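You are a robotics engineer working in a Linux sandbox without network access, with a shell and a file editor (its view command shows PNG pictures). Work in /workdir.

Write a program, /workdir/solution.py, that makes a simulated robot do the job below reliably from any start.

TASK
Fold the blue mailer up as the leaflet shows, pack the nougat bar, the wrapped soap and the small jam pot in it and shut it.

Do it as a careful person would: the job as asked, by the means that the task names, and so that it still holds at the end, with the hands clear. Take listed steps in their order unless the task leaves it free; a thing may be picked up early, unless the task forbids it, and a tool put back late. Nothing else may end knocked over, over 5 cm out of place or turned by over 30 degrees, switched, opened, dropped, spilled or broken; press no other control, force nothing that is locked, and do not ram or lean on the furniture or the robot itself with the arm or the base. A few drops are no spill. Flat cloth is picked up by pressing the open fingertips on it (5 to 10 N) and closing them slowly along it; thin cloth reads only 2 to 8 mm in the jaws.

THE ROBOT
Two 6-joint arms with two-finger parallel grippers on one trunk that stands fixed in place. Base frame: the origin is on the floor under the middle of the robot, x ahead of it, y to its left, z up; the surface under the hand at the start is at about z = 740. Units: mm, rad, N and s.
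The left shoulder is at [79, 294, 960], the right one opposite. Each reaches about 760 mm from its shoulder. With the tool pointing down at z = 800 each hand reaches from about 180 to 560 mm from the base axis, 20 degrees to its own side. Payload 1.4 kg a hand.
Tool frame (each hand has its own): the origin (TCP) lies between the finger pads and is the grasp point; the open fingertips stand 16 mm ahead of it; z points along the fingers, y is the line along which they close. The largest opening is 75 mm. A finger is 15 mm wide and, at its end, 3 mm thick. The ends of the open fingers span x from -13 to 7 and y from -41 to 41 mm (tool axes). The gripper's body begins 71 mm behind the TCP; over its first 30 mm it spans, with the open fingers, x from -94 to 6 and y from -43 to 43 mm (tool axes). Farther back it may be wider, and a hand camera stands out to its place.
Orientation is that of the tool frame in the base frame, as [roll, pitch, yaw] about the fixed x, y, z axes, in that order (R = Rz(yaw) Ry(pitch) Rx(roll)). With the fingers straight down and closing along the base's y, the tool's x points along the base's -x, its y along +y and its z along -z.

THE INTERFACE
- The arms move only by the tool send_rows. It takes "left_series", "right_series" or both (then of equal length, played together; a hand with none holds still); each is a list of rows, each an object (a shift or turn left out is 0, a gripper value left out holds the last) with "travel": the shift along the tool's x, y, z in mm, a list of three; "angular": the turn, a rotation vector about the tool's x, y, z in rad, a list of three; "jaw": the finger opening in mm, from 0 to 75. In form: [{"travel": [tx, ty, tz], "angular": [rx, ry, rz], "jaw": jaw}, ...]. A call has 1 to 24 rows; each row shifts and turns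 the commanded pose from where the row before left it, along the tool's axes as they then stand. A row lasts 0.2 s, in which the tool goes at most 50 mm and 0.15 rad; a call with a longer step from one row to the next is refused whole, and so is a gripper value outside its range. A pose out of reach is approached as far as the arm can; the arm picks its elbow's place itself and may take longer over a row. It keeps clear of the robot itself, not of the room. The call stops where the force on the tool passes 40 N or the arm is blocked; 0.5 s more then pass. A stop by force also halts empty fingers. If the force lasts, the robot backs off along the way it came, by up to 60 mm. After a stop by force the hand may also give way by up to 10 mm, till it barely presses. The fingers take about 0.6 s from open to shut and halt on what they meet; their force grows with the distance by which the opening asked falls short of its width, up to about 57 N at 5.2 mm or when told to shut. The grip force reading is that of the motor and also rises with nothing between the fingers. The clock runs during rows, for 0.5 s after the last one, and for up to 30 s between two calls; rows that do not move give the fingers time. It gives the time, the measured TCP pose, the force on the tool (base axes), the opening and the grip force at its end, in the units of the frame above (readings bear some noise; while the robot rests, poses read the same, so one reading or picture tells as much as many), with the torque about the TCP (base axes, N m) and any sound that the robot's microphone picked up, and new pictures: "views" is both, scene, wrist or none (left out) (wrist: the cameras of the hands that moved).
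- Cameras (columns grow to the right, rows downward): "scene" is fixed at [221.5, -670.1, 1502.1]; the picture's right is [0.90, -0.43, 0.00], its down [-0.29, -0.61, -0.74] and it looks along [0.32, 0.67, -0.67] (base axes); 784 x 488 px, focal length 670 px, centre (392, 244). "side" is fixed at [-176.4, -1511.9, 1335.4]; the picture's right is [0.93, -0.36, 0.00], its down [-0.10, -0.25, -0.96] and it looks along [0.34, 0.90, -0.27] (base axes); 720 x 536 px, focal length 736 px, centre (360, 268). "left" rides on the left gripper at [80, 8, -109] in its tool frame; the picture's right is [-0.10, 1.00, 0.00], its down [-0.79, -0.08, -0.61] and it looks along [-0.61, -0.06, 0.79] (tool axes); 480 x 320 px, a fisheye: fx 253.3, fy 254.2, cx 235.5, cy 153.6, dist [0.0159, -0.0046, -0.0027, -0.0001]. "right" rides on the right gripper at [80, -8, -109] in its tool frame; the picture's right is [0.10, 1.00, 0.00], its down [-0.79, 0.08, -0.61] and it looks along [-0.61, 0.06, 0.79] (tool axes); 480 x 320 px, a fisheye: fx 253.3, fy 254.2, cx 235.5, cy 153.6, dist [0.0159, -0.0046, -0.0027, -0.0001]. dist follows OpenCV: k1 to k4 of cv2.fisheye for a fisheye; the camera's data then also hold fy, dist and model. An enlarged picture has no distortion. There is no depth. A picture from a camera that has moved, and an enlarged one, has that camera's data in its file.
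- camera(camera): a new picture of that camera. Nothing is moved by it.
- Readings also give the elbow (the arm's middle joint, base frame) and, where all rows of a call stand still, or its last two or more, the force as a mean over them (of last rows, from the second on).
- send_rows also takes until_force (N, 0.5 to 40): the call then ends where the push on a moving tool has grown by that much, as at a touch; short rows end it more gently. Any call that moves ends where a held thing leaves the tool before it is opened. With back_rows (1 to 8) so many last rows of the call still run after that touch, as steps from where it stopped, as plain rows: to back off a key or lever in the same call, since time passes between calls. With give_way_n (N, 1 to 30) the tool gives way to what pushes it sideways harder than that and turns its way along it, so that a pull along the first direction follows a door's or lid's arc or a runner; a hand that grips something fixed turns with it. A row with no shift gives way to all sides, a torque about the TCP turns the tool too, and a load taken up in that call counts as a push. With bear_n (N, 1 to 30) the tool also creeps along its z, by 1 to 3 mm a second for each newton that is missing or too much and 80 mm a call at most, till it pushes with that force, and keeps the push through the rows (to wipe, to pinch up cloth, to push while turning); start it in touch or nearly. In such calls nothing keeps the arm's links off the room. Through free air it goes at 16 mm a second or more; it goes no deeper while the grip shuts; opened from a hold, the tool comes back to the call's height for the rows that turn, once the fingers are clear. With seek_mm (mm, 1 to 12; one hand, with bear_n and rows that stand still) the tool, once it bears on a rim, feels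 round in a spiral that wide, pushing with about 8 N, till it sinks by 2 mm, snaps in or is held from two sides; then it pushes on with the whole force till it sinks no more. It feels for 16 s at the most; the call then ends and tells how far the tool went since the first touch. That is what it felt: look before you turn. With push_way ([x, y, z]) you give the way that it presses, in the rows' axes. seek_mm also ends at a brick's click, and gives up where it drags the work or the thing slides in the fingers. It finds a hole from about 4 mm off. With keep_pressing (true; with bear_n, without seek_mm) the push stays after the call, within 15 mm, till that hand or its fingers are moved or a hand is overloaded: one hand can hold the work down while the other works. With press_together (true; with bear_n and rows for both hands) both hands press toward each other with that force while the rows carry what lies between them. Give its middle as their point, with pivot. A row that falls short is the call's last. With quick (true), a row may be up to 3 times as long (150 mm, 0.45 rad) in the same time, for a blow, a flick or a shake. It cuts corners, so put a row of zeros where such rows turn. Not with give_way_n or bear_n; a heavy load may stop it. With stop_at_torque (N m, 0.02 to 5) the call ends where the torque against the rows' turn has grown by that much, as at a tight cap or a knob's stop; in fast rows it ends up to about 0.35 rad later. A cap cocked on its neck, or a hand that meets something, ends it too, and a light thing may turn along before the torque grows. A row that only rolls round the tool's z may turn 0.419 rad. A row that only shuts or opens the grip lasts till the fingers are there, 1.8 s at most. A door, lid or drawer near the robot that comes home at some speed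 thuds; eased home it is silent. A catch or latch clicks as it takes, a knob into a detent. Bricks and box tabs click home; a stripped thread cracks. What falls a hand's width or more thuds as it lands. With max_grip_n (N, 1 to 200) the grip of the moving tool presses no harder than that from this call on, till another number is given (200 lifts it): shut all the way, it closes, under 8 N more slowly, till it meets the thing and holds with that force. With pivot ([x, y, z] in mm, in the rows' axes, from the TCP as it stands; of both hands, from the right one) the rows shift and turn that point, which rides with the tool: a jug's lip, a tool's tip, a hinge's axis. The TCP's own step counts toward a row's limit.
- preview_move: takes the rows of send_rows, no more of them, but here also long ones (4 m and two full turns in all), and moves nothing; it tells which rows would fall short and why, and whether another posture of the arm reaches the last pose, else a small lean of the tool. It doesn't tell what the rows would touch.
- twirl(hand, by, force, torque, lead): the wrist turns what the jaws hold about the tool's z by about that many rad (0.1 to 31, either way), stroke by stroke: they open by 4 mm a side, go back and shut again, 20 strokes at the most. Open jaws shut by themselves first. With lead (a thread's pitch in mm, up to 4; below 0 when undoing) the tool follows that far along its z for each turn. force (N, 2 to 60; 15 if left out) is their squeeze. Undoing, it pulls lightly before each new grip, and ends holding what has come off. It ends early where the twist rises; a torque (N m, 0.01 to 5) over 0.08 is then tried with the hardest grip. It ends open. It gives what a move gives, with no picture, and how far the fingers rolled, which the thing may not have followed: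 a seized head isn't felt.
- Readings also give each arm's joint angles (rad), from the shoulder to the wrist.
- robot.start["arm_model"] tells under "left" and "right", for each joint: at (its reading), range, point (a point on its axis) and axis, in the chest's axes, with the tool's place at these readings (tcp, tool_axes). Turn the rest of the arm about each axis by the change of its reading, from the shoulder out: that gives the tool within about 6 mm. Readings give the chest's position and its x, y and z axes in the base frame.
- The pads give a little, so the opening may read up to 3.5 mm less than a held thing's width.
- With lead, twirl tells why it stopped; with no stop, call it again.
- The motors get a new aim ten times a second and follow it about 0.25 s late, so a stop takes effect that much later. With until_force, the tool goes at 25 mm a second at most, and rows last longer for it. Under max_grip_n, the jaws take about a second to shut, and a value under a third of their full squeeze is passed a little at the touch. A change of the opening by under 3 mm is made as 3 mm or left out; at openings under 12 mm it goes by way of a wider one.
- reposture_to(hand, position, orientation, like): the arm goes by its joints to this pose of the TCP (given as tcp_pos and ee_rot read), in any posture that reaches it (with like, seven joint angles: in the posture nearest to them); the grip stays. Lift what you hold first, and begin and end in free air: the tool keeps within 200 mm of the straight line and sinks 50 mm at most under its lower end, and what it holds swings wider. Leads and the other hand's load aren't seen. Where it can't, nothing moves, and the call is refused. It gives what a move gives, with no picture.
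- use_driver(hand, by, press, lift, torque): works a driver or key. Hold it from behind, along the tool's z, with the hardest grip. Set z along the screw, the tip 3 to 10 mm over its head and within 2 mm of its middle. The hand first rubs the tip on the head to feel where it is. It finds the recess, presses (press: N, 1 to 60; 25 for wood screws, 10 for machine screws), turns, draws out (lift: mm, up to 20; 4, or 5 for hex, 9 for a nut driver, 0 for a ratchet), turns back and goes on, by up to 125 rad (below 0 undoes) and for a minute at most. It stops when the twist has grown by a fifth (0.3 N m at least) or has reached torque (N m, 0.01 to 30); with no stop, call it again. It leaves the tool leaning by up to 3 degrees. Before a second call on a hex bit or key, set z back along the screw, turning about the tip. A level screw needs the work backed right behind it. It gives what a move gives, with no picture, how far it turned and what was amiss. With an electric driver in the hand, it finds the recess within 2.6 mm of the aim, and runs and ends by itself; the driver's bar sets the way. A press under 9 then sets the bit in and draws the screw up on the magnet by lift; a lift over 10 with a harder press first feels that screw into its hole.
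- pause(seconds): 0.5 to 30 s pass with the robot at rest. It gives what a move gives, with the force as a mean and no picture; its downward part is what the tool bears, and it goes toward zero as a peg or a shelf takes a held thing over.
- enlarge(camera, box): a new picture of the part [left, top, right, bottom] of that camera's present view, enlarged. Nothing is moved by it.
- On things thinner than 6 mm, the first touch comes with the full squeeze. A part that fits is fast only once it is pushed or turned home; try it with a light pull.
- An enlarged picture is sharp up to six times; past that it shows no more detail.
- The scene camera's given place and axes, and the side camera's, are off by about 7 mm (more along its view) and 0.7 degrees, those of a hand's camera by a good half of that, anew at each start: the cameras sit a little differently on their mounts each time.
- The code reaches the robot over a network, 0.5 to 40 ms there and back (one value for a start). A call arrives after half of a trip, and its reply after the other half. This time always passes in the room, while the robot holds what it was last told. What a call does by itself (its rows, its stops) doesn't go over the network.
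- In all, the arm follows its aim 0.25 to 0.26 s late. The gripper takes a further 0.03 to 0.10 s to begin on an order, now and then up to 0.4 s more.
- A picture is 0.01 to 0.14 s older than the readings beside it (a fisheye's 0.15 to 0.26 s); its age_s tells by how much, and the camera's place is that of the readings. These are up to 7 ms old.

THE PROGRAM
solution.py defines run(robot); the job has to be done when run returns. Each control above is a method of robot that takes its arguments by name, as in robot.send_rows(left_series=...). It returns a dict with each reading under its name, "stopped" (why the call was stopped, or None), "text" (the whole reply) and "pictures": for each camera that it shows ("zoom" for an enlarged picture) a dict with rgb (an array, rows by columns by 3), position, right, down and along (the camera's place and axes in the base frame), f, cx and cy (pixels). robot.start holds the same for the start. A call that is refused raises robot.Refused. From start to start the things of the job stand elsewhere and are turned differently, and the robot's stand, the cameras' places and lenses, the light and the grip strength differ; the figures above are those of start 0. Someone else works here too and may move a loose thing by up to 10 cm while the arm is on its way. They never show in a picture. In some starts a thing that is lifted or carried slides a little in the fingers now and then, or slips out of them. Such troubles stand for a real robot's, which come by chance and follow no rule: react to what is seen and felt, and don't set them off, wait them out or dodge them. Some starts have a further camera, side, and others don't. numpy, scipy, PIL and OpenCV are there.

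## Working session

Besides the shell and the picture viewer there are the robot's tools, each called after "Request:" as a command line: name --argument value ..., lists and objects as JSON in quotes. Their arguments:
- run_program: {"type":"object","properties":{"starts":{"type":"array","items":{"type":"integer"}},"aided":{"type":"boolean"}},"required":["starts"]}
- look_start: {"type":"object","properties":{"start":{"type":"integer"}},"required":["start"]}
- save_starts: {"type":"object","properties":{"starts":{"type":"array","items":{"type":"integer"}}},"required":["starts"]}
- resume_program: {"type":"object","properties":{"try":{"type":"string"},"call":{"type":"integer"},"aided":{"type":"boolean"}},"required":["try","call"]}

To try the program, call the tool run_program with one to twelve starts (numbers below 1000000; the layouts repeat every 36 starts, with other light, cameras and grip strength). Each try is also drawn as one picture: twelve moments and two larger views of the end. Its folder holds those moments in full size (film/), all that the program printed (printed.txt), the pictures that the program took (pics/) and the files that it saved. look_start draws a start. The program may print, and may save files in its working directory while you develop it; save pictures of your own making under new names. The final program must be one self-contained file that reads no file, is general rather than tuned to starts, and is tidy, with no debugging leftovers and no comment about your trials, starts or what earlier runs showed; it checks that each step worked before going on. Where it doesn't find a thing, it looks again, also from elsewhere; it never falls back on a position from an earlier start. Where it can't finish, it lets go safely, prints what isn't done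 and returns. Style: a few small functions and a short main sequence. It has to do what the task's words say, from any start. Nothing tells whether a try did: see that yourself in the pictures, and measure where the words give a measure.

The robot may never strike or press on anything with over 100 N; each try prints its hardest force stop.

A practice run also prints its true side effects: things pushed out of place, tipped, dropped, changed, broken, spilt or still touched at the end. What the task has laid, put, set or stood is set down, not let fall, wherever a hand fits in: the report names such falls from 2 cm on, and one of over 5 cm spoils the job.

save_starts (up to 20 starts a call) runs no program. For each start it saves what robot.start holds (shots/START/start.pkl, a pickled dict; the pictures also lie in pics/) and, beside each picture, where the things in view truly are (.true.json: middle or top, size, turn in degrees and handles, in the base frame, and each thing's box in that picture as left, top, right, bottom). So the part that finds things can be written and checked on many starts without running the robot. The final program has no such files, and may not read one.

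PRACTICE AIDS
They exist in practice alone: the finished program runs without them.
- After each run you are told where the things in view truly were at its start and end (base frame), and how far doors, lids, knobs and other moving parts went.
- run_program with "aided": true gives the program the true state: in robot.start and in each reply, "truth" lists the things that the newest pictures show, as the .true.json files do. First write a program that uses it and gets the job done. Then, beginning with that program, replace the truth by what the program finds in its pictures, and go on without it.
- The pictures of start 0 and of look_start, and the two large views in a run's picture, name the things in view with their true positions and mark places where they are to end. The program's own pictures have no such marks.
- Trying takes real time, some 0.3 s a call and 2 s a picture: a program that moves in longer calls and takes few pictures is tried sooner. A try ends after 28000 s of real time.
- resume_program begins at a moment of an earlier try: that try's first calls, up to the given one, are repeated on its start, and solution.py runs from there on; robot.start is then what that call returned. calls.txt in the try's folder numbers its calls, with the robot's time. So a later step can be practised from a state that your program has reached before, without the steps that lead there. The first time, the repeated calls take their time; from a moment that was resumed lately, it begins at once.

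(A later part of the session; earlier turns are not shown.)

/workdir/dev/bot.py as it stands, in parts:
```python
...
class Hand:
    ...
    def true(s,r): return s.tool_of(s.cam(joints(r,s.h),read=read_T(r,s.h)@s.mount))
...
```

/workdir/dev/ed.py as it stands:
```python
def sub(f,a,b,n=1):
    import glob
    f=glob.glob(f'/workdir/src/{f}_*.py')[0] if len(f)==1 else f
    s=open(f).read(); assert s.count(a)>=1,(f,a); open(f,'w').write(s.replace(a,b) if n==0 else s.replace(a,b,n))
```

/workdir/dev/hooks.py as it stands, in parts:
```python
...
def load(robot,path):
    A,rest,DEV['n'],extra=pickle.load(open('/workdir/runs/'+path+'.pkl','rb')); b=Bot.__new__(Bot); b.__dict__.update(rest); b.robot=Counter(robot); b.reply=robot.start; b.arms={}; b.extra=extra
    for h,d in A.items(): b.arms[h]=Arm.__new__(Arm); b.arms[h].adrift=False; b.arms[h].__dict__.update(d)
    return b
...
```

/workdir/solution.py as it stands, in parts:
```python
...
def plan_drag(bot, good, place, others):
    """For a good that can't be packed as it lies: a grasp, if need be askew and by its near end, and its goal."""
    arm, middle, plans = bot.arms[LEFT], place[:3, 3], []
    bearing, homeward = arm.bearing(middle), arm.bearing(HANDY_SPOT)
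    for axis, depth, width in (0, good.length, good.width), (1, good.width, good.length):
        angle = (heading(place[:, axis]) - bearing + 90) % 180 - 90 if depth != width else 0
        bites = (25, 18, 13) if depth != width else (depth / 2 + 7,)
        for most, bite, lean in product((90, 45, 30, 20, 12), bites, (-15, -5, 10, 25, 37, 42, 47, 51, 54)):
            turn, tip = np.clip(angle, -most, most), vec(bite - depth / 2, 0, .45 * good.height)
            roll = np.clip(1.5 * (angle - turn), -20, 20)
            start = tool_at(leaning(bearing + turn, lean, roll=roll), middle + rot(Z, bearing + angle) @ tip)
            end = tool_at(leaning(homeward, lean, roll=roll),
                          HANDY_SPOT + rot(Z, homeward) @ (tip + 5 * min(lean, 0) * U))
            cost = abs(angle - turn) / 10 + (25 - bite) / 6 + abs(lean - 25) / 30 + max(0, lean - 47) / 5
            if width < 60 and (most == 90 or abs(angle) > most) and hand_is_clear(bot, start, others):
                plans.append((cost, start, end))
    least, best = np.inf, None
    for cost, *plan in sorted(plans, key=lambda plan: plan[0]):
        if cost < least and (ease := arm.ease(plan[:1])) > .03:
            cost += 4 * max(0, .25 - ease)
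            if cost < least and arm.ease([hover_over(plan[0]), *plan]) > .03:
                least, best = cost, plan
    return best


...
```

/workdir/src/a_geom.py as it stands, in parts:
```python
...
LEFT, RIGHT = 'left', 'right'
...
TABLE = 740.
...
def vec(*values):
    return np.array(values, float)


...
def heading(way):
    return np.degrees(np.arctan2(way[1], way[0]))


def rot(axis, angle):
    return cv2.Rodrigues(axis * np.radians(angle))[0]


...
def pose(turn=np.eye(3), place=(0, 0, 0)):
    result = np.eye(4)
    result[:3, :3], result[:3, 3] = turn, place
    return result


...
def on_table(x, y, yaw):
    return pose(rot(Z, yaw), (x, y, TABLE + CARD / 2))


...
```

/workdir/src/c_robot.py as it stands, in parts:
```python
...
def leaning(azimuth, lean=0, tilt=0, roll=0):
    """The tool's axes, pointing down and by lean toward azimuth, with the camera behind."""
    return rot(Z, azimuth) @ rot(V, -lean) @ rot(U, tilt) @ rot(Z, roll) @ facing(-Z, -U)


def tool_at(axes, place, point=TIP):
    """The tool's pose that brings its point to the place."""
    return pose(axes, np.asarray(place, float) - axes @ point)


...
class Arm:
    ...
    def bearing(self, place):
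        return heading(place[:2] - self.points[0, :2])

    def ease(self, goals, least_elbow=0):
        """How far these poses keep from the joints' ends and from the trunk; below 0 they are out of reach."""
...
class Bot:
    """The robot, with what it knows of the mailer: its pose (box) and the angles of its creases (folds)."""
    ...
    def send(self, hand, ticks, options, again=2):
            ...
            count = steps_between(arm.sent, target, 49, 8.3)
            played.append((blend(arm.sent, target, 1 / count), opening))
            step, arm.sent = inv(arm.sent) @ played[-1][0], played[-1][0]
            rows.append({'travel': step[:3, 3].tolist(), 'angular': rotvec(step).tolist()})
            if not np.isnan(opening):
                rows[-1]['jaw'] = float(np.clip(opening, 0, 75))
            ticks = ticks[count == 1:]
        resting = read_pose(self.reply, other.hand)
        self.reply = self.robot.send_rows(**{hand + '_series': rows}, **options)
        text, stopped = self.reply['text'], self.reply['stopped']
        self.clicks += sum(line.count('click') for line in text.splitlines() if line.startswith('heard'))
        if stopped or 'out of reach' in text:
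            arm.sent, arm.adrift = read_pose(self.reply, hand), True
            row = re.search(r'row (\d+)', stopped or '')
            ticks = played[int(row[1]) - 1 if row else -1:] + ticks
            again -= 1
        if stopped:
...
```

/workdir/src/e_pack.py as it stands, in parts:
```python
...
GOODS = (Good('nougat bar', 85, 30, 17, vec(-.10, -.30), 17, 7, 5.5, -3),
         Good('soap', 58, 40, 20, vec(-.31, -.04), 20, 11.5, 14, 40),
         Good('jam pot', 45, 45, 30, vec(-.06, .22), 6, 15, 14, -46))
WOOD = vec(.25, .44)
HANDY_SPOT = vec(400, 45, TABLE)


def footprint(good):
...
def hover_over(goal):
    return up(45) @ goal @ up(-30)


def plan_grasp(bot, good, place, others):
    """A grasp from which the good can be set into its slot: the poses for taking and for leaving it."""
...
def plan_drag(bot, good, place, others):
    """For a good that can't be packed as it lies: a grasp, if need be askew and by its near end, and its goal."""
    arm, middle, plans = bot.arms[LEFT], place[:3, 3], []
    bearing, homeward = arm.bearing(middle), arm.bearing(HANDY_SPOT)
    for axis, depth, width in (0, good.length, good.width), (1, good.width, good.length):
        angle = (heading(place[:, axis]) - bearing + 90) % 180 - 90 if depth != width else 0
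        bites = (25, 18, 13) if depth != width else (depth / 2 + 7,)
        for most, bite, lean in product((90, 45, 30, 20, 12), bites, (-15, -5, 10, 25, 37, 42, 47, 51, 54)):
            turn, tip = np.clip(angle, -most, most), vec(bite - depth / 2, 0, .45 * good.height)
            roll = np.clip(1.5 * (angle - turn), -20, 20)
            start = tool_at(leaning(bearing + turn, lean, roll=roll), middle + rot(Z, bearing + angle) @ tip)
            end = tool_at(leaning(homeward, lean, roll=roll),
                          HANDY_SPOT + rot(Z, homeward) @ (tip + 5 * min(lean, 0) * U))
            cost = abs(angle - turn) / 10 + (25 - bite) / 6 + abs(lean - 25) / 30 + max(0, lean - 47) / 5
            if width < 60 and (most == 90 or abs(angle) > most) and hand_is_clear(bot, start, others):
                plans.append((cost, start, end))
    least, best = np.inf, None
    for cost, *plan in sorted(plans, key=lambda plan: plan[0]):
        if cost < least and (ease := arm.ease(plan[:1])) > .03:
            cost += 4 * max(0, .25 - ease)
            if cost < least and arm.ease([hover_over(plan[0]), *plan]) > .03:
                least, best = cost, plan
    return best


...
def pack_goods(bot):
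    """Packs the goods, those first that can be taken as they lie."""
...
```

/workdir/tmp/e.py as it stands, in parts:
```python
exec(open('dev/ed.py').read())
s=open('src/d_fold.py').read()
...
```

```bash
cd /workdir && cat src/a_geom.py; cat dev/mk.sh; ls runs/117_start399/pics | tail -40 | tr '\n' ' '; ls runs/113_start390/; sed -n '235,273p;317,400p' runs/117_start399/calls.txt | tr '\n' ';' | sed 's/send_rows/R/g'
```

```text
"""Folds the blue mailer, packs the nougat bar, the soap and the jam pot in it and shuts it.

Lengths are in mm, angles in degrees (joints in rad) and poses are 4 x 4 matrices. The mailer's frame
has its origin in the middle of the base panel, U toward the lid, V to the left and Z up.
"""
import re
from collections import namedtuple
from contextlib import suppress
from itertools import product

import cv2
import numpy as np
from numpy.linalg import norm
from scipy.spatial.transform import Rotation

LEFT, RIGHT = 'left', 'right'
SIDE = {LEFT: 1, RIGHT: -1}
OTHER = {LEFT: RIGHT, RIGHT: LEFT}
U, V, Z = np.eye(3)
TABLE = 740.
CARD = 2.5


class Stuck(Exception):
    """A step of the job could not be done."""


# ---------------------------------------------------------------- poses

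def vec(*values):
    return np.array(values, float)


def sin(angle):
    return np.sin(np.radians(angle))


def cos(angle):
    return np.cos(np.radians(angle))


def heading(way):
    return np.degrees(np.arctan2(way[1], way[0]))


def rot(axis, angle):
    return cv2.Rodrigues(axis * np.radians(angle))[0]


def rotvec(turn):
    return Rotation.from_matrix(turn[:3, :3]).as_rotvec()


def pose(turn=np.eye(3), place=(0, 0, 0)):
    result = np.eye(4)
    result[:3, :3], result[:3, 3] = turn, place
    return result


def shift(x=0, y=0, z=0):
    return pose(place=(x, y, z))


def inv(frame):
    return pose(frame[:3, :3].T, -frame[:3, :3].T @ frame[:3, 3])


def apply(frame, points):
    return np.asarray(points, float) @ frame[:3, :3].T + frame[:3, 3]


def about(point, axis, angle):
    turn = rot(axis, angle)
    return pose(turn, point - turn @ point)


def twist(frame):
    """A small pose as six numbers: the turn as mm of arc at 200 mm, and the shift."""
    return np.r_[200 * rotvec(frame), frame[:3, 3]]


def untwist(x):
    return pose(cv2.Rodrigues(x[:3] / 200)[0], x[3:6])


def blend(a, b, part):
    step = twist(inv(a) @ b)
    return a @ untwist(step * part)


def steps_between(a, b, step, turn):
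    x = twist(inv(a) @ b)
    return max(1, int(np.ceil(max(norm(x[3:]) / step, np.degrees(norm(x[:3]) / 200) / turn))))


def on_table(x, y, yaw):
    return pose(rot(Z, yaw), (x, y, TABLE + CARD / 2))


def least_squares(residual, x, rounds):
    """Gauss-Newton; gives the solution and its information matrix."""
    for _ in range(rounds):
        r = residual(x)
        jac = np.stack([(residual(x + .01 * d) - r) / .01 for d in np.eye(len(x))], 1)
        x = x - np.linalg.lstsq(jac, r, rcond=None)[0]
    return x, jac.T @ jac


# ---------------------------------------------------------------- the mailer's shape

def mailer_panels():
    """name: (parent, a point of the crease, the crease's axis, outline), all as in the flat blank."""
    panels = {
        'base': (None, None, None, [(-56.5, -93.3), (56.5, -93.3), (56.5, 93.3), (-56.5, 93.3)]),
        'front': ('base', -56.5 * U, V, [(-56.5, -91), (-56.5, 91), (-117.7, 91), (-117.7, 10), (-111, 8),
                                         (-107.5, 0), (-111, -8), (-117.7, -10), (-117.7, -91)]),
        'back': ('base', 56.5 * U, -V, [(56.5, -91), (117.7, -91), (117.7, 91), (56.5, 91)]),
        'lid': ('back', 117.7 * U, -V, [(117.7, -82), (227.5, -82), (227.5, 82), (117.7, 82)]),
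        'tuck': ('lid', 227.5 * U, -V, [(227.5, -78), (262, -78), (270, -76), (277, -71), (281, -64), (282.5, -57),
                                        (282.5, 57), (281, 64), (277, 71), (270, 76), (262, 78), (227.5, 78)])}
    ear = [(60.3, 89.9), (115.3, 89.9), (113.5, 118), (100, 143.3), (64, 143.3), (60.3, 139.5)]
    for hand, s in SIDE.items():
        for name, parent, crease, outline in (
                ('front ear', 'front', 89.9, [(-u, v) for u, v in ear]),
                ('back ear', 'back', 89.9, ear),
                ('outer', 'base', 93.3, [(-56.5, 93.3), (56.5, 93.3), (58, 98), (58, 154.3), (-58, 154.3), (-58, 98)]),
                ('top', hand + ' outer', 154.3, [(-54, 154.3), (54, 154.3), (54, 161.1), (-54, 161.1)]),
                ('inner', hand + ' top', 161.1, [(-54, 161.1), (54, 161.1), (51, 221.3), (-51, 221.3)]),
                ('wing', 'lid', 82, [(121, 82), (221, 82), (202.5, 135), (167, 135), (147, 122.5), (132, 108.5),
                                     (124, 96)])):
            panels[f'{hand} {name}'] = (parent, s * crease * V, s * U, [(u, s * v) for u, v in outline])
    return panels


PANELS = mailer_panels()


def panel_frames(folds):
    """Where each panel of the flat blank gets to when the creases are folded by these angles."""
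    frames = {'base': np.eye(4)}
    for name, (parent, point, axis, _) in PANELS.items():
        if parent:
            frames[name] = frames[parent] @ about(point, axis, folds[name]) if name in folds else frames[parent]
    return frames


def panel(name, **folds):
    return panel_frames(folds)[name]


def inside(outline, points):
    a = np.asarray(outline, float)
    b = np.roll(a, -1, 0)
    x, y = points[:, :1], points[:, 1:2]
    crossing = a[:, 0] + (b[:, 0] - a[:, 0]) * (y - a[:, 1]) / (b[:, 1] - a[:, 1] + 1e-12)
    return (((a[:, 1] > y) != (b[:, 1] > y)) & (x < crossing)).sum(1) % 2 == 1


def edge_points():
    """Points along all outlines: their panel, place, outward way and whether the card is cut there."""
    owner, places, ways = [], [], []
    for index, (*_, outline) in enumerate(PANELS.values()):
        corners = np.c_[outline, np.zeros(len(outline))]
        for a, b in zip(corners, np.roll(corners, -1, 0)):
            count = int(norm(b - a) // 5)
            out = np.cross(b - a, Z) / norm(b - a)
            out = -out if inside(outline, ((a + b) / 2 + .3 * out)[None])[0] else out
            owner += [index] * count
            places += [a + (b - a) * (k + .5) / count for k in range(count)]
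            ways += [out] * count
    places, ways = np.array(places), np.array(ways)
    joined = np.any([inside(outline, places + .8 * ways) for *_, outline in PANELS.values()], 0)
    return np.array(owner), places, ways, ~joined


EDGE_PANEL, EDGE_PLACE, EDGE_OUT, EDGE_CUT = edge_points()


cd /workdir; cat src/[a-g]_*.py dev/hooks.py - > solution.py
221_right.json 221_right.png 231_right.json 231_right.png 279_left.json 279_left.png 283_left.json 283_left.png 286_left.json 286_left.png 293_left.json 293_left.png 302_left.json 302_left.png 309_left.json 309_left.png 318_left.json 318_left.png 321_left.json 321_left.png 324_left.json 324_left.png 327_left.json 327_left.png 330_left.json 330_left.png 334_left.json 334_left.png 337_left.json 337_left.png 340_left.json 340_left.png 343_left.json 343_left.png 346_left.json 346_left.png 349_left.json 349_left.png 352_left.json 352_left.png calls.txt
crease_walls.pkl
film
film.png
fold_ears_left.pkl
fold_ears_right.pkl
fold_tuck.pkl
hold_front.pkl
log.txt
look001.pkl
look002.pkl
look003.pkl
look004.pkl
look005.pkl
look006.pkl
look007.pkl
look008.pkl
look009.pkl
look010.pkl
look011.pkl
look012.pkl
look013.pkl
look014.pkl
look015.pkl
look016.pkl
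look017.pkl
look018.pkl
lower_lid.pkl
pack_goods.pkl
packjam .pkl
packnoug.pkl
packsoap.pkl
pics
press_tabs_left.pkl
press_tabs_right.pkl
printed.txt
raise_side_left.pkl
raise_side_right.pkl
right_walls.pkl
s001.png
s002.png
s003.png
s004.png
s005.png
s006.png
s007.png
s008.png
s009.png
s010.png
s011.png
s012.png
s013.png
s014.png
s015.png
s016.png
s017.png
s018.png
s019.png
s020.png
shut_mailer.pkl
solution.py
stroke_back_wall.pkl
take_front_wall.pkl
235 379.7 s R;236 380.7 s R;237 383.1 s R;238 384.6 s R;239 386.4 s R;240 387.1 s reposture_to;241 388.1 s pause;242 388.2 s camera;243 394.0 s R;244 395.1 s pause;245 395.1 s camera;246 397.4 s R;247 398.4 s pause;248 398.5 s camera;249 400.8 s R;250 404.3 s R;251 405.7 s R;252 408.1 s R;253 409.0 s R;254 410.1 s pause;255 410.1 s camera;256 412.3 s R;257 414.7 s R;258 416.1 s R;259 418.0 s R;260 420.6 s R;261 422.6 s R;262 423.6 s pause;263 423.6 s camera;264 425.9 s R;265 429.3 s R;266 430.6 s R;267 433.1 s R;268 434.1 s R;269 435.1 s pause;270 435.1 s camera;271 437.8 s R;272 440.2 s R;273 441.5 s R;317 487.2 s R;
```

```bash
cd /workdir && cat dev/hooks.py | head -80; ls tmp | head -50; ls shots | tr '\n' ' '
```

```text
# ======================= dev hooks
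import pickle,sys,traceback
np.set_printoptions(precision=1,suppress=True,linewidth=200)
LOG=open('log.txt','w'); DEV={'n':0,'k':0,'truth':{}}
def log(*a): print(*a,file=LOG,flush=True)
def _short(n): return ''.join(w[0] for w in n.split()[2:])
def truth(r):
    for t in r.get('truth',[]):
        DEV['truth'][t['name']]=t
        if t['name'] in('nougat bar','wrapped soap','small jam pot') and not DEV.get('packing'):
            o=DEV.setdefault('at',{}).setdefault(t['name'],t['centre'])
            if norm(np.subtract(o,t['centre']))>3: log('   MOVED',DEV['n'],t['name'],o,t['centre']); DEV['at'][t['name']]=t['centre']
    T=r.get('truth',[])
    return ' '.join(f"{_short(t['name'])}={t['now']:.{DEV.get('digits',0)}f}" for t in T if 'now' in t and abs(t['now'])>3.5 and (not 87.5<t['now']<92 or t['name'].endswith(DEV.get('always',('back wall','front wall')))))+' '+' '.join(f"[{t['centre'][0]:.0f},{t['centre'][1]:.0f},{t['centre'][2]-741:.0f}] y{(t['yaw']+270)%360-180:.0f} t{t['tilt']}" for t in T if t['name']=='blue mailer')
class Counter:
    def __init__(s,r): s.r=r; s.start=r.start; s.Refused=r.Refused
    def __getattr__(s,k):
        def f(**kw):
            DEV['n']+=1; r=getattr(s.r,k)(**kw); DEV['last']=r
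            if k=='send_rows':
                x=[l for l in r['text'].split('\n') if any(w in l for w in('heard','stopped','out of reach'))]
                if x: log('   TEXT',DEV['n'],' | '.join(x)[:150])
            return r
        return f
def _caller():
    f=sys._getframe(2)
    while f.f_code.co_name in("move","press","go","park","shut","sink","creep","<listcomp>"): f=f.f_back
    return f.f_code.co_name
_go=Bot.go
def go(s,h,*g,**k):
    try: _go(s,h,*g,**k)
    finally:
        Bi=inv(s.box); G=s.arms[h].goal; r=s.reply; I=lambda v:','.join(f'{x:.0f}' for x in v)
        log(DEV['n'],h[0],f"{r['clock']:.0f}",_caller(),'to',I(apply(Bi@G,TIP)),'e',I(Bi[:3,:3]@(apply(s.measured(h),TIP)-apply(G,TIP))),'F',I(Bi[:3,:3]@r[h+'_contact_force']),'w',r[h+'_grip_width'],f"g{r[h+'_gripper_force']:.0f}",'|',(_things() if DEV.get('packing') and _caller() in('pack','drag','pack_goods','take_hold','back_off') else truth(r)))
Bot.go=go
_photo=Bot.photograph
def photograph(s,h): DEV['pic']=_photo(s,h); return DEV['pic']
Bot.photograph=photograph
def overlay(pic,view,folds,k=2):
    im=cv2.resize(pic['rgb'][...,::-1],None,fx=k,fy=k,interpolation=cv2.INTER_CUBIC); im=np.uint8(255*(im/255)**.75)
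    P,seen=visible_edges(pic,view,folds)
    for u,v in project(pic,view,on_panels(folds,EDGE_PANEL[seen],P[seen]))*k: cv2.circle(im,(int(u),int(v)),1,(0,255,0),-1)
    return im
_fit=fit_mailer
def fit_mailer(*a,**k):
    r=_fit(*a,**k); DEV.setdefault('fits',[]).append(r[0]); return r
_look=Bot.look
def look(s,h,loose={},*a,**k):
    box,folds=s.box,dict(s.folds); DEV['fits']=[]; ok=_look(s,h,loose,*a,**k); pic,cam=DEV['pic']; DEV['k']+=1; T=DEV['last'].get('truth',[])
    cv2.imwrite(f"s{DEV['k']:03d}.png",overlay(pic,inv(s.box)@cam,s.folds)); pickle.dump((pic,cam,box,folds,loose,a,k,T),open(f"look{DEV['k']:03d}.pkl",'wb'))
    tr={t['name'][12:].replace(' wall','').replace('lid wing','wing').replace(' flap',''):t['now'] for t in T if 'now' in t}
    log('  LOOK',DEV['k'],h[0],_caller(),f"n={max(DEV['fits'])}/{visible_edges(pic,inv(s.box)@cam,s.folds)[1].sum()}",'d',twist(inv(box)@s.box).round(0),f'box {s.box[0,3]:.0f},{s.box[1,3]:.0f},{heading(s.box[:,0]):.1f}',' '.join(f"{_short('a b '+n)}={s.folds.get(n,0):.1f}({tr.get(n,'?')})" for n in loose),'|',truth(DEV['last']).split('[')[-1] if T else '')
    return ok
Bot.look=look
_solve=solve_flaws
def solve_flaws(b,sights): r=_solve(b,sights); log('  cal',len(sights),round(r.max(initial=0),1)); return r
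def save(b,name,**extra):
    pickle.dump(({h:a.__dict__ for h,a in b.arms.items()},{k:v for k,v in b.__dict__.items() if k not in('robot','reply','arms')},DEV['n'],extra),open(name+'.pkl','wb')); log('SAVED',name,'at call',DEV['n'])
def load(robot,path):
    A,rest,DEV['n'],extra=pickle.load(open('/workdir/runs/'+path+'.pkl','rb')); b=Bot.__new__(Bot); b.__dict__.update(rest); b.robot=Counter(robot); b.reply=robot.start; b.arms={}; b.extra=extra
    for h,d in A.items(): b.arms[h]=Arm.__new__(Arm); b.arms[h].adrift=False; b.arms[h].__dict__.update(d)
    return b
def snap(b,cam='side',half=170,at=(0,0,60)):
    cams=DEV.setdefault('cams',{})
    if cam not in cams:
        try: cams[cam]=b.robot.camera(camera=cam)['pictures'][cam]
        except Exception: DEV['n']-=1; return snap(b,'scene',half,at)
    c=cams[cam]; P=apply(b.box,at); u,v=project(c,camera_pose(c),P); k=half*c['f']/norm(P-c['position']); H,W=c['rgb'].shape[:2]
    r=b.robot.enlarge(camera=cam,box=[max(0,int(u-k*W/H)),max(0,int(v-k)),min(W,int(u+k*W/H)),min(H,int(v+k))])
    DEV['k']+=1; cv2.imwrite(f"s{DEV['k']:03d}.png",r['pictures']['zoom']['rgb'][...,::-1]); log('   SNAP',DEV['k'],truth(r))
def _stage(name):
    f=globals()[name]
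    def g(b,*a,**k):
        if name.startswith(('pack','drag','shut','fold_tuck','lower')): DEV['packing']=1
        save(b,'_'.join([name]+[x for x in a if isinstance(x,str)]).replace(' ','_')+(a[0].name[:4] if a and isinstance(a[0],Good) else ''),args=[tuple(x) if isinstance(x,Good) else x for x in a])
        try: return f(b,*a,**k)
        except Exception as e:
            if not getattr(e,'seen',0): e.seen=1; log('FAIL',repr(e) if isinstance(e,Stuck) else traceback.format_exc())
            raise
a.png
air.py
b.png
b3.py
body.py
body2.py
c1.py
cal1.pkl
cal14.pkl
cal25.pkl
d1.py
d2.py
d3.py
d4.py
d5.py
d6.py
d7.py
e.py
e390.py
ear.py
exp1.txt
f1.py
fing.py
g1.py
geo.py
jump.py
k.py
l1.py
l2.py
lay.pkl
lay.py
lay2.pkl
lay2.py
m0.png
m1.png
m2.png
mont.py
ms.py
ms2.py
ms3.py
ms4.py
ms_ears.pkl
ms_rest.pkl
o
o1.txt
o2.txt
o390.py
p1.py
p2.py
p3.py
0 1 10 11 12 13 14 149 15 16 17 18 19 2 20 21 22 23 24 25 26 27 28 29 3 30 31 32 33 34 35 4 5 6 7 8 9 
```

View /workdir/runs/117_start399/pics/321_left.png

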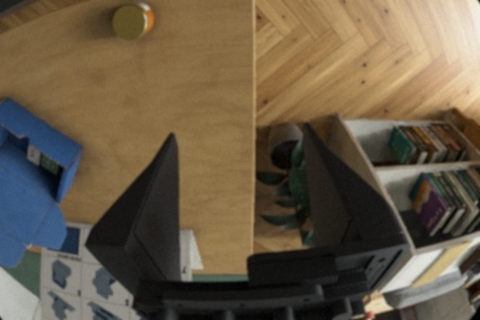

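```bash
cd /workdir && cat > tmp/cov.py <<'E'
import sys,pickle,time
sys.path.insert(0,'/workdir')
src=''.join(open(f'src/{f}').read() for f in sorted(__import__('os').listdir('src')) if f[0] in 'abcdefg' and f.endswith('.py'))
exec(src)
import json,glob
def mkbot(start,box):
    st=pickle.load(open(f'shots/{start}/start.pkl','rb'))
    class R: pass
    r=R(); r.start=st
    b=Bot(r); b.box=box; return b
def things(start):
    T={}
    for f in glob.glob(f'shots/{start}/pics/*.true.json')+glob.glob(f'shots/{start}/*.true.json'):
        d=json.load(open(f))
        for t in (d if isinstance(d,list) else d.get('things',d)): T[t['name']]=t
    return T
if __name__=='__main__':
    for s in range(36):
        T=things(s)
        print(s,*[f"{n[:4]} {T[n]['centre'][0]:.0f},{T[n]['centre'][1]:.0f},{T[n].get('yaw',0):.0f}" for n in ('blue mailer','nougat bar','wrapped soap','small jam pot') if n in T])
    print({k:(v.get('centre'),v.get('size')) for k,v in things(3).items() if 'now' not in v})
E
python3 tmp/cov.py; nproc
```

```text
0 blue 346,-114,-109 noug 480,195,162 wrap 369,214,94 smal 298,192,128
1 blue 357,-116,-90 noug 606,113,103 wrap 484,109,-23 smal 332,160,-97
2 blue 333,-110,-89 noug 518,203,-71 wrap 417,172,162 smal 238,189,41
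3 blue 326,-225,-81 noug 386,136,98 wrap 327,90,95 smal 241,167,-102
4 blue 441,-288,-115 noug 515,36,166 wrap 416,-19,17 smal 340,20,104
5 blue 448,-145,-76 noug 642,175,-28 wrap 467,172,91 smal 606,101,90
6 blue 442,-148,-97 noug 647,109,25 wrap 545,145,156 smal 462,127,-52
7 blue 463,-234,-98 noug 375,46,15 wrap 508,44,-66 smal 357,123,-169
8 blue 456,-181,-95 noug 486,140,116 wrap 684,50,136 smal 680,146,-144
9 blue 318,-105,-128 noug 407,189,-56 wrap 219,210,26 smal 326,184,-81
10 blue 474,-308,-117 noug 711,-30,100 wrap 497,14,66 smal 417,-14,-51
11 blue 442,-174,-101 noug 494,120,67 wrap 675,66,96 smal 560,26,-177
12 blue 382,-133,-85 noug 709,197,-157 wrap 549,117,129 smal 385,209,110
13 blue 434,-195,-101 noug 609,118,167 wrap 506,79,-102 smal 393,58,103
14 blue 340,-13,-85 noug 656,179,156 wrap 426,208,-96 smal 552,200,-74
15 blue 395,-182,-105 noug 430,151,-146 wrap 596,156,19 smal 519,116,-74
16 blue 425,-99,-119 noug 448,190,6 wrap 566,181,-170 smal 300,142,-18
17 blue 449,-270,-117 noug 525,37,130 wrap 680,-16,54 smal 420,53,148
18 blue 336,-187,-70 noug 547,151,19 wrap 360,107,169 smal 275,160,-59
19 blue 381,-303,-71 noug 452,-13,-91 wrap 354,19,-147 smal 553,20,0
20 blue 453,-168,-74 noug 361,110,152 wrap 556,84,-143 smal 401,185,-101
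21 blue 482,-168,-59 noug 624,104,9 wrap 482,64,-88 smal 396,137,-25
22 blue 390,-164,-57 noug 546,125,122 wrap 418,125,22 smal 300,171,-115
23 blue 476,-27,-123 noug 618,273,-73 wrap 621,179,69 smal 426,239,30
24 blue 468,-321,-71 noug 713,8,112 wrap 512,6,34 smal 486,124,117
25 blue 378,-53,-72 noug 436,246,-145 wrap 343,228,-178 smal 263,235,93
26 blue 363,-165,-90 noug 685,118,179 wrap 355,151,-17 smal 492,150,-62
27 blue 424,-146,-40 noug 572,187,148 wrap 340,123,9 smal 447,122,-174
28 blue 446,-189,-73 noug 519,48,-75 wrap 701,28,-56 smal 445,53,-178
29 blue 480,-230,-83 noug 700,3,-179 wrap 390,33,-30 smal 517,113,152
30 blue 416,-180,-72 noug 581,104,-57 wrap 493,86,-165 smal 389,103,106
31 blue 470,-162,-65 noug 624,239,172 wrap 580,126,-58 smal 476,186,5
32 blue 352,-162,-102 noug 567,146,-50 wrap 366,173,-132 smal 274,244,48
33 blue 352,-233,-112 noug 465,32,20 wrap 586,8,45 smal 321,22,31
34 blue 350,-266,-77 noug 335,14,176 wrap 580,0,98 smal 492,96,-47
35 blue 425,-181,-101 noug 761,147,-63 wrap 453,91,-162 smal 591,83,-2
{'blue mailer': ([326.0, -225.0, 741.0], [186.0, 113.0, 3.0]), 'nougat bar': ([386.0, 136.0, 748.0], [85.0, 30.0, 17.0]), 'blue mailer inside': (None, [142.0, 86.0]), 'wrapped soap': ([327.0, 90.0, 750.0], [58.0, 40.0, 20.0]), 'small jam pot': ([241.0, 167.0, 755.0], [45.0, 45.0, 30.0])}
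2
```

```bash
cd /workdir && cat src/g_main.py; grep -n -E "^[A-Z_]+ *=" src/d_fold.py src/f_close.py; grep -n "def right_walls" -A28 src/d_fold.py; tail -n +80 dev/hooks.py
```

```text
# ---------------------------------------------------------------- the job

def let_go(bot):
    """Opens both hands where they are, draws them out along the fingers and parks them."""
    for hand, arm in bot.arms.items():
        with suppress(Blocked):
            bot.go(hand, arm.goal, up(1) @ arm.goal, up(2) @ arm.goal, up(40) @ arm.goal @ up(-40),
                   jaw=min(75, bot.opening(hand) + 28), max_grip_n=200)
    for hand, arm in bot.arms.items():
        with suppress(Blocked):
            bot.go(hand, shift(0, 30 * SIDE[hand], max(0, TABLE + 170 - arm.goal[2, 3])) @ arm.goal)
            bot.park(hand)


def run(robot):
    bot = Bot(robot)
    steps = [(calibrate, 'finding the mailer'), (fold_tray, 'folding it'), (pack_goods, 'packing the goods'),
             (shut_mailer, 'shutting the lid')]
    try:
        while steps:
            steps[0][0](bot)
            steps.pop(0)
        print('The mailer is folded, packed and shut.')
    except (Stuck, robot.Refused, np.linalg.LinAlgError) as trouble:
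        print(f'Stopped: {trouble}. Not done:', ', '.join(name for _, name in steps))
    let_go(bot)
src/d_fold.py:3:PINCH_V = -25
src/d_fold.py:4:FORK_LEAN = 14
src/d_fold.py:5:HANGING = 28
src/d_fold.py:7:FINGER = np.array([(x, s * y, z) for z, y, xs in ((16, 3, (5, -8)), (5, 4.5, (6, -17)), (-5, 6, (6.5, -25)),
301:def right_walls(bot):
302-    """Takes the right ears and turns the back and front walls upright, against the hold of the left double wall."""
303-    def grip(wall, angle):
304-        way, u = (1, 20) if wall == 'back' else (-1, -11)
305-        return about(way * 56.5 * U, way * V, 90 - angle) @ at_ears(-1, u, 89.9, 26)
306-
307-    presses = {wall: [12, 15, 19, 19, 22, 22] for wall in ('back', 'front')}
308-    hover = shift(-45, -15, 60) @ grip('back', 88)
309-    while all(presses.values()):
310-        bot.move(RIGHT, hover, jaw=30)
311-        bot.look(RIGHT, {'front': 8, 'back': 8, 'lid': 3, 'right back ear': 4}, slack=3)
312-        wall = min(presses, key=bot.folds.get)
313-        angle = bot.folds[wall]
314-        if angle > 85:
315-            bot.move(RIGHT, shift(0, -75, 10) @ hover)
316-            return
317-        bot.move(RIGHT, shift(-15, 0, 45) @ grip(wall, angle), grip(wall, angle), step=20)
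318-        shut(bot, RIGHT)
319-        bot.go(LEFT, jaw=0, max_grip_n=12)
320-        bot.press(RIGHT, *[grip(wall, 88)] * 3, turn=2.5, push=-presses[wall].pop(0) * Z)
321-        bot.go(LEFT, jaw=0, max_grip_n=200)
322-        bot.folds[wall] = 87
323-        bot.move(RIGHT, grip(wall, 88), grip(wall, 88), shift(-15, 0, 45) @ grip(wall, 88), jaw=30)
324-    raise Stuck('the walls would not stay upright')
325-
326-
327-# ---------------------------------------------------------------- side walls
328-
329-def astride(side, height, opening=9):
            raise
    globals()[name]=g
for _n in('take_front_wall','crease_walls','hold_front','fold_ears','stroke_back_wall','right_walls','drag','raise_side','press_tabs','pack_goods','pack','shut_mailer','fold_tuck','lower_lid'):
    if _n in globals(): _stage(_n)
def _things(): return ' '.join(f"{t['name'].split()[-1]}[{t['centre'][0]:.0f},{t['centre'][1]:.0f},{t['centre'][2]-740:.0f}]y{t.get('yaw',0):.0f}t{t.get('tilt',0)}" for t in DEV.get('last',{}).get('truth',[]) if t['name'] in('nougat bar','wrapped soap','small jam pot'))
_fg=find_good
def find_good(sight,good,middles):
    r=_fg(sight,good,middles); log('  GOOD',good.name,f'{r[0]:.2f}',None if r[1] is None else (r[1][:2,3].round(0),round(heading(r[1][:,0]))),'|',_things()); return r
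_let_go=let_go
def let_go(b):
    log('END',_things()); snap(b,'scene',190); snap(b); _let_go(b)
_run=run
def whole(robot):
    try: _run(Counter(robot))
    except Exception: log('CRASH',traceback.format_exc())
```

```bash
cd /workdir && cat > tmp/cov2.py <<'E'
from cov import *
import sys
A,rest,n,extra=pickle.load(open('runs/113_start390/pack_goods.pkl','rb'))
b=mkbot(3,rest['box']); print('box',rest['box'][:2,3],heading(rest['box'][:,0]))
gi=int(sys.argv[1]); g=GOODS[gi]
for yaw in ([0] if gi==2 else [0,45,90,135]):
    print(g.name,yaw,'x:',list(range(140,341,20)))
    for y in range(320,-81,-40):
        row=''
        for x in range(140,341,20):
            p=pose(rot(Z,yaw),(x,y,TABLE))
            row+=' '+('G' if plan_grasp(b,g,p,[]) else 'd' if plan_drag(b,g,p,[]) else '.')
        print(f'{y:4d}',row,flush=True)
E
time PYTHONPATH=tmp python3 tmp/cov2.py 2
```

```text
  File "/workdir/tmp/cov2.py", line 1, in <module>
    from cov import *
  File "/workdir/tmp/cov.py", line 4, in <module>
    exec(src)
    ~~~~^^^^^
  File "<string>", line 11, in <module>
ModuleNotFoundError: No module named 'cv2'

real	0m0.042s
user	0m0.035s
sys	0m0.008s
```

```bash
cd /workdir && time python3 tmp/cov2.py 2; cat > tmp/tab.py <<'E'
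from cov import *
st=pickle.load(open('shots/3/start.pkl','rb'))
print(st.keys()); print(st['arm_model']['left'])
E
python3 tmp/tab.py | cut -c1-1500
```

```text
box [ 395. -185.] -40.0
jam pot 0 x: [140, 160, 180, 200, 220, 240, 260, 280, 300, 320, 340]
 320  . . . d d d G G G G G
 280  . . . d d G G G G G G
 240  . . . d d G G G G G G
 200  . . . . d G G G G G G
 160  . . . . d G G G G G G
 120  . . . . d G G G G G G
  80  . . . . G G G G G G G
  40  . . . . G G G G G G G
   0  . . . . G G G G G G G
 -40  . . . . G G G G G G G
 -80  . . . . G G G G G G d
dict_keys(['stopped', 'text', 'clock', 'left_tcp_pos', 'left_ee_rot', 'left_contact_force', 'left_wrist_torque', 'left_grip_width', 'left_gripper_force', 'left_joint angles', 'left_elbow', 'right_tcp_pos', 'right_ee_rot', 'right_contact_force', 'right_wrist_torque', 'right_grip_width', 'right_gripper_force', 'right_joint angles', 'right_elbow', 'chest position', 'chest axes', 'pictures', 'arm_model'])
{'at': [0.77318, 0.30718, 0.0, 1.43431, 1.39609, 1.56573, 0.76986], 'range': [[-2.58309, 3.01942], [-1.53589, 2.05949], [0.0, 0.0], [0.03491, 3.05433], [-1.53589, 1.53589], [0.03491, 3.10669], [-2.05949, 2.05949]], 'point': [[60.0, 300.0, -40.9], [74.3, 286.0, 0.0], [74.3, 286.0, 0.0], [131.4, 230.3, 251.6], [311.5, 54.5, 269.1], [340.0, 26.7, 195.3], [311.7, 54.1, 159.8]], 'axis': [[0.0, 0.0, -1.0], [0.6984, 0.7157, 0.0], [0.0, 0.0, 0.0], [0.6984, 0.7157, 0.0], [0.6984, 0.7157, 0.0], [0.7157, -0.6984, 0.0041], [0.0007, 0.0065, 1.0]], 'slides': [False, False, False, False, False, False, False], 'tcp': [267.7, 53.4, 28.9], 'tool_axes': [[-1.0, 0.0034, 0.0006], [0.0034, 1.0, -0.0065], [-0.0007, -0.0065, -1.0]]}
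real	0m20.679s
user	0m20.847s
sys	0m0.032s
```

```bash
cd /workdir; cat > tmp/cov3.py <<'E'
from cov import *
b=mkbot(3,on_table(395,-185,-40)); arm=b.arms[LEFT]
for y in (240,160,72,0):
  for x in (170,185,200,215):
    m=vec(x,y,TABLE); be=arm.bearing(m); out=[]
    for turn,lean,tilt in product((-60,-30,0,30,60),(-35,-25,-15,0,15),(-30,-15,0)):
        s=tool_at(leaning(be+turn,lean,tilt),m+rot(Z,be+turn)@vec(7,0,13.5))
        e=arm.ease([hover_over(s),s])
        out.append((round(float(e),2),turn,lean,tilt))
    out.sort(reverse=True)
    print(x,y,round(be),out[:3],'| tilt0',[o for o in out if o[3]==0][:2])
E
time python3 tmp/cov3.py
```

```text
170 240 -29 [(0.0, 30, -35, 0), (-0.01, 30, -25, 0), (-0.03, 30, -15, 0)] | tilt0 [(0.0, 30, -35, 0), (-0.01, 30, -25, 0)]
185 240 -26 [(0.09, 30, -35, 0), (0.08, 0, -35, -30), (0.07, 30, -25, 0)] | tilt0 [(0.09, 30, -35, 0), (0.07, 30, -25, 0)]
200 240 -23 [(0.19, 0, -35, -30), (0.18, 30, -35, 0), (0.15, 30, -25, 0)] | tilt0 [(0.18, 30, -35, 0), (0.15, 30, -25, 0)]
215 240 -21 [(0.27, 30, -35, 0), (0.25, 0, -35, -15), (0.24, 0, -35, -30)] | tilt0 [(0.27, 30, -35, 0), (0.2, 0, -35, 0)]
170 160 -52 [(0.0, 30, -35, -30), (-0.03, 60, -35, 0), (-0.03, 30, -25, -30)] | tilt0 [(-0.03, 60, -35, 0), (-0.05, 60, -25, 0)]
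185 160 -48 [(0.12, 30, -35, -30), (0.07, 30, -35, -15), (0.05, 60, -35, 0)] | tilt0 [(0.05, 60, -35, 0), (0.04, 60, -25, 0)]
200 160 -45 [(0.2, 30, -35, -30), (0.18, 30, -35, -15), (0.13, 60, -35, 0)] | tilt0 [(0.13, 60, -35, 0), (0.13, 30, -35, 0)]
215 160 -42 [(0.3, 30, -35, -15), (0.28, 30, -35, -30), (0.23, 30, -35, 0)] | tilt0 [(0.23, 30, -35, 0), (0.22, 60, -35, 0)]
170 72 -64 [(-0.01, 60, -25, -15), (-0.01, 60, -35, 0), (-0.01, 60, -35, -15)] | tilt0 [(-0.01, 60, -35, 0), (-0.02, 60, -25, 0)]
185 72 -61 [(0.11, 60, -35, 0), (0.09, 60, -25, 0), (0.08, 60, -35, -15)] | tilt0 [(0.11, 60, -35, 0), (0.09, 60, -25, 0)]
200 72 -58 [(0.19, 60, -35, 0), (0.17, 30, -35, -30), (0.16, 60, -35, -15)] | tilt0 [(0.19, 60, -35, 0), (0.15, 60, -25, 0)]
215 72 -56 [(0.26, 60, -35, 0), (0.25, 60, -35, -15), (0.25, 30, -25, -30)] | tilt0 [(0.26, 60, -35, 0), (0.16, 30, -25, 0)]
170 0 -70 [(0.01, 60, -35, -15), (-0.01, 60, -25, -30), (-0.02, 60, -15, -30)] | tilt0 [(-0.04, 60, -35, 0), (-0.05, 60, -25, 0)]
185 0 -67 [(0.11, 60, -35, -15), (0.1, 60, -25, -15), (0.08, 60, -35, 0)] | tilt0 [(0.08, 60, -35, 0), (0.06, 60, -25, 0)]
200 0 -65 [(0.2, 60, -35, -15), (0.16, 60, -25, 0), (0.15, 60, -35, -30)] | tilt0 [(0.16, 60, -25, 0), (0.11, 60, -15, 0)]
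215 0 -63 [(0.29, 60, -35, -15), (0.24, 60, -35, -30), (0.23, 30, -25, -30)] | tilt0 [(0.16, 60, -25, 0), (0.12, 30, -15, 0)]
real	0m8.517s
user	0m8.685s
sys	0m0.032s
```

```bash
cd /workdir && cp -r src old/src117 && python3 - <<'E'
exec(open('dev/ed.py').read())
sub('e','''    bearing, homeward = arm.bearing(middle), arm.bearing(HANDY_SPOT)
    for axis, depth, width in (0, good.length, good.width), (1, good.width, good.length):
        angle = (heading(place[:, axis]) - bearing + 90) % 180 - 90 if depth != width else 0
        bites = (25, 18, 13) if depth != width else (depth / 2 + 7,)
        for most, bite, lean in product((90, 45, 30, 20, 12), bites, (-15, -5, 10, 25, 37, 42, 47, 51, 54)):
''','''    homeward = arm.bearing(HANDY_SPOT)
    ways = [(arm.bearing(middle), lean) for lean in (-15, -5, 10, 25, 37, 42, 47, 51, 54)] + [TOWARD_TRUNK]
    for axis, depth, width in (0, good.length, good.width), (1, good.width, good.length):
        bites = (25, 18, 13) if depth != width else (depth / 2 + 7,)
        for most, bite, (bearing, lean) in product((90, 45, 30, 20, 12), bites, ways):
            angle = (heading(place[:, axis]) - bearing + 90) % 180 - 90 if depth != width else 0
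''')
sub('e','''HANDY_SPOT = vec(400, 45, TABLE)
''','''HANDY_SPOT = vec(400, 45, TABLE)
TOWARD_TRUNK = 0, -25
''')
E
cat > tmp/cov2.py <<'E'
from cov import *
import sys
b=mkbot(3,on_table(395,-185,-40))
ns={}; exec(src.replace(' + [TOWARD_TRUNK]',''),ns); old=ns['plan_drag']
def lean(p): return round(np.degrees(np.arccos(-p[2,2])))
for gi,yaw in eval(sys.argv[1]):
    g=GOODS[gi]; print(g.name,yaw,'x:',list(range(170,291,20)))
    for y in (240,160,80,0):
        row=''
        for x in range(170,291,20):
            p=pose(rot(Z,yaw),(x,y,TABLE))
            if plan_grasp(b,g,p,[]): c='G '
            else:
                o,n=old(b,g,p,[]),plan_drag(b,g,p,[])
                c=('d' if o else '.')+(' ' if (not n or (o and np.allclose(o[0],n[0]))) else 'N')
            row+=' '+c
        print(f'{y:4d}',row,flush=True)
E
(python3 tmp/cov2.py "[(2,0),(1,0),(1,45),(1,90),(1,135)]" > tmp/o1.txt & python3 tmp/cov2.py "[(0,0),(0,45),(0,90),(0,135)]" > tmp/o2.txt; wait); paste tmp/o1.txt tmp/o2.txt | cut -c1-130 | column -t -s$'\t'
```

```text
bash: column: command not found
```

```bash
cd /workdir && python3 - <<'E'
from itertools import zip_longest
for a,b in zip_longest(open('tmp/o1.txt').read().splitlines(),open('tmp/o2.txt').read().splitlines(),fillvalue=''): print(f'{a[:26]:30s}{b[:26]}')
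E
```

```text
jam pot 0 x: [170, 190, 21    nougat bar 0 x: [170, 190,
 240  .  .N d  dN G  G  G      240  .  .  d  d  dN dN d 
 160  .  .N dN G  G  G  G      160  .  .  d  d  dN dN d 
  80  .  .N .N G  G  G  G       80  .  .  d  d  dN dN d 
   0  .  .N G  G  G  G  G        0  .  .  d  d  dN dN d 
soap 0 x: [170, 190, 210,     nougat bar 45 x: [170, 190
 240  .  d  d  d  d  d  d      240  .  .  d  d  d  d  d 
 160  .  d  d  d  d  d  d      160  .  .  d  d  d  d  d 
  80  .  d  d  d  d  d  d       80  .  d  G  G  G  G  d 
   0  .  d  d  d  d  d  d        0  .  d  G  G  G  G  G 
soap 45 x: [170, 190, 210,    nougat bar 90 x: [170, 190
 240  .  .  dN d  d  d  G      240  .  .  .N d  G  G  G 
 160  .  .  dN d  d  d  G      160  .  .  .N d  G  G  G 
  80  .  .  d  G  G  G  G       80  .  .  .N d  G  G  G 
   0  .  .  d  G  G  G  G        0  .  .  .N d  G  G  G 
soap 90 x: [170, 190, 210,    nougat bar 135 x: [170, 19
 240  .  d  d  d  G  G  G      240  .  .  .  d  d  d  d 
 160  .  d  d  d  G  G  G      160  .  .  .  d  d  d  d 
  80  .  d  d  d  G  G  G       80  .  .  .  d  d  d  d 
   0  .  d  d  d  G  G  G        0  .  .  .  d  d  d  d 
soap 135 x: [170, 190, 210    
 240  .  d  d  d  d  d  G     
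 160  .  .  dN d  d  d  G     
  80  .  .  d  d  d  d  G     
   0  .  .  d  d  d  d  G     
```

```bash
cd /workdir && python3 - <<'E'
exec(open('dev/ed.py').read())
sub('e','''            cost = abs(angle - turn) / 10 + (25 - bite) / 6 + abs(lean - 25) / 30 + max(0, lean - 47) / 5
''','''            cost = abs(angle - turn) / 10 + (25 - bite) / 6 + abs(lean - 25) / 30 + max(0, lean - 47, -15 - lean) / 5
''')
E
sh dev/mk.sh <<'E'
run=whole
E
python3 -c "import ast;ast.parse(open('solution.py').read())"
```

```text
(no output)
```

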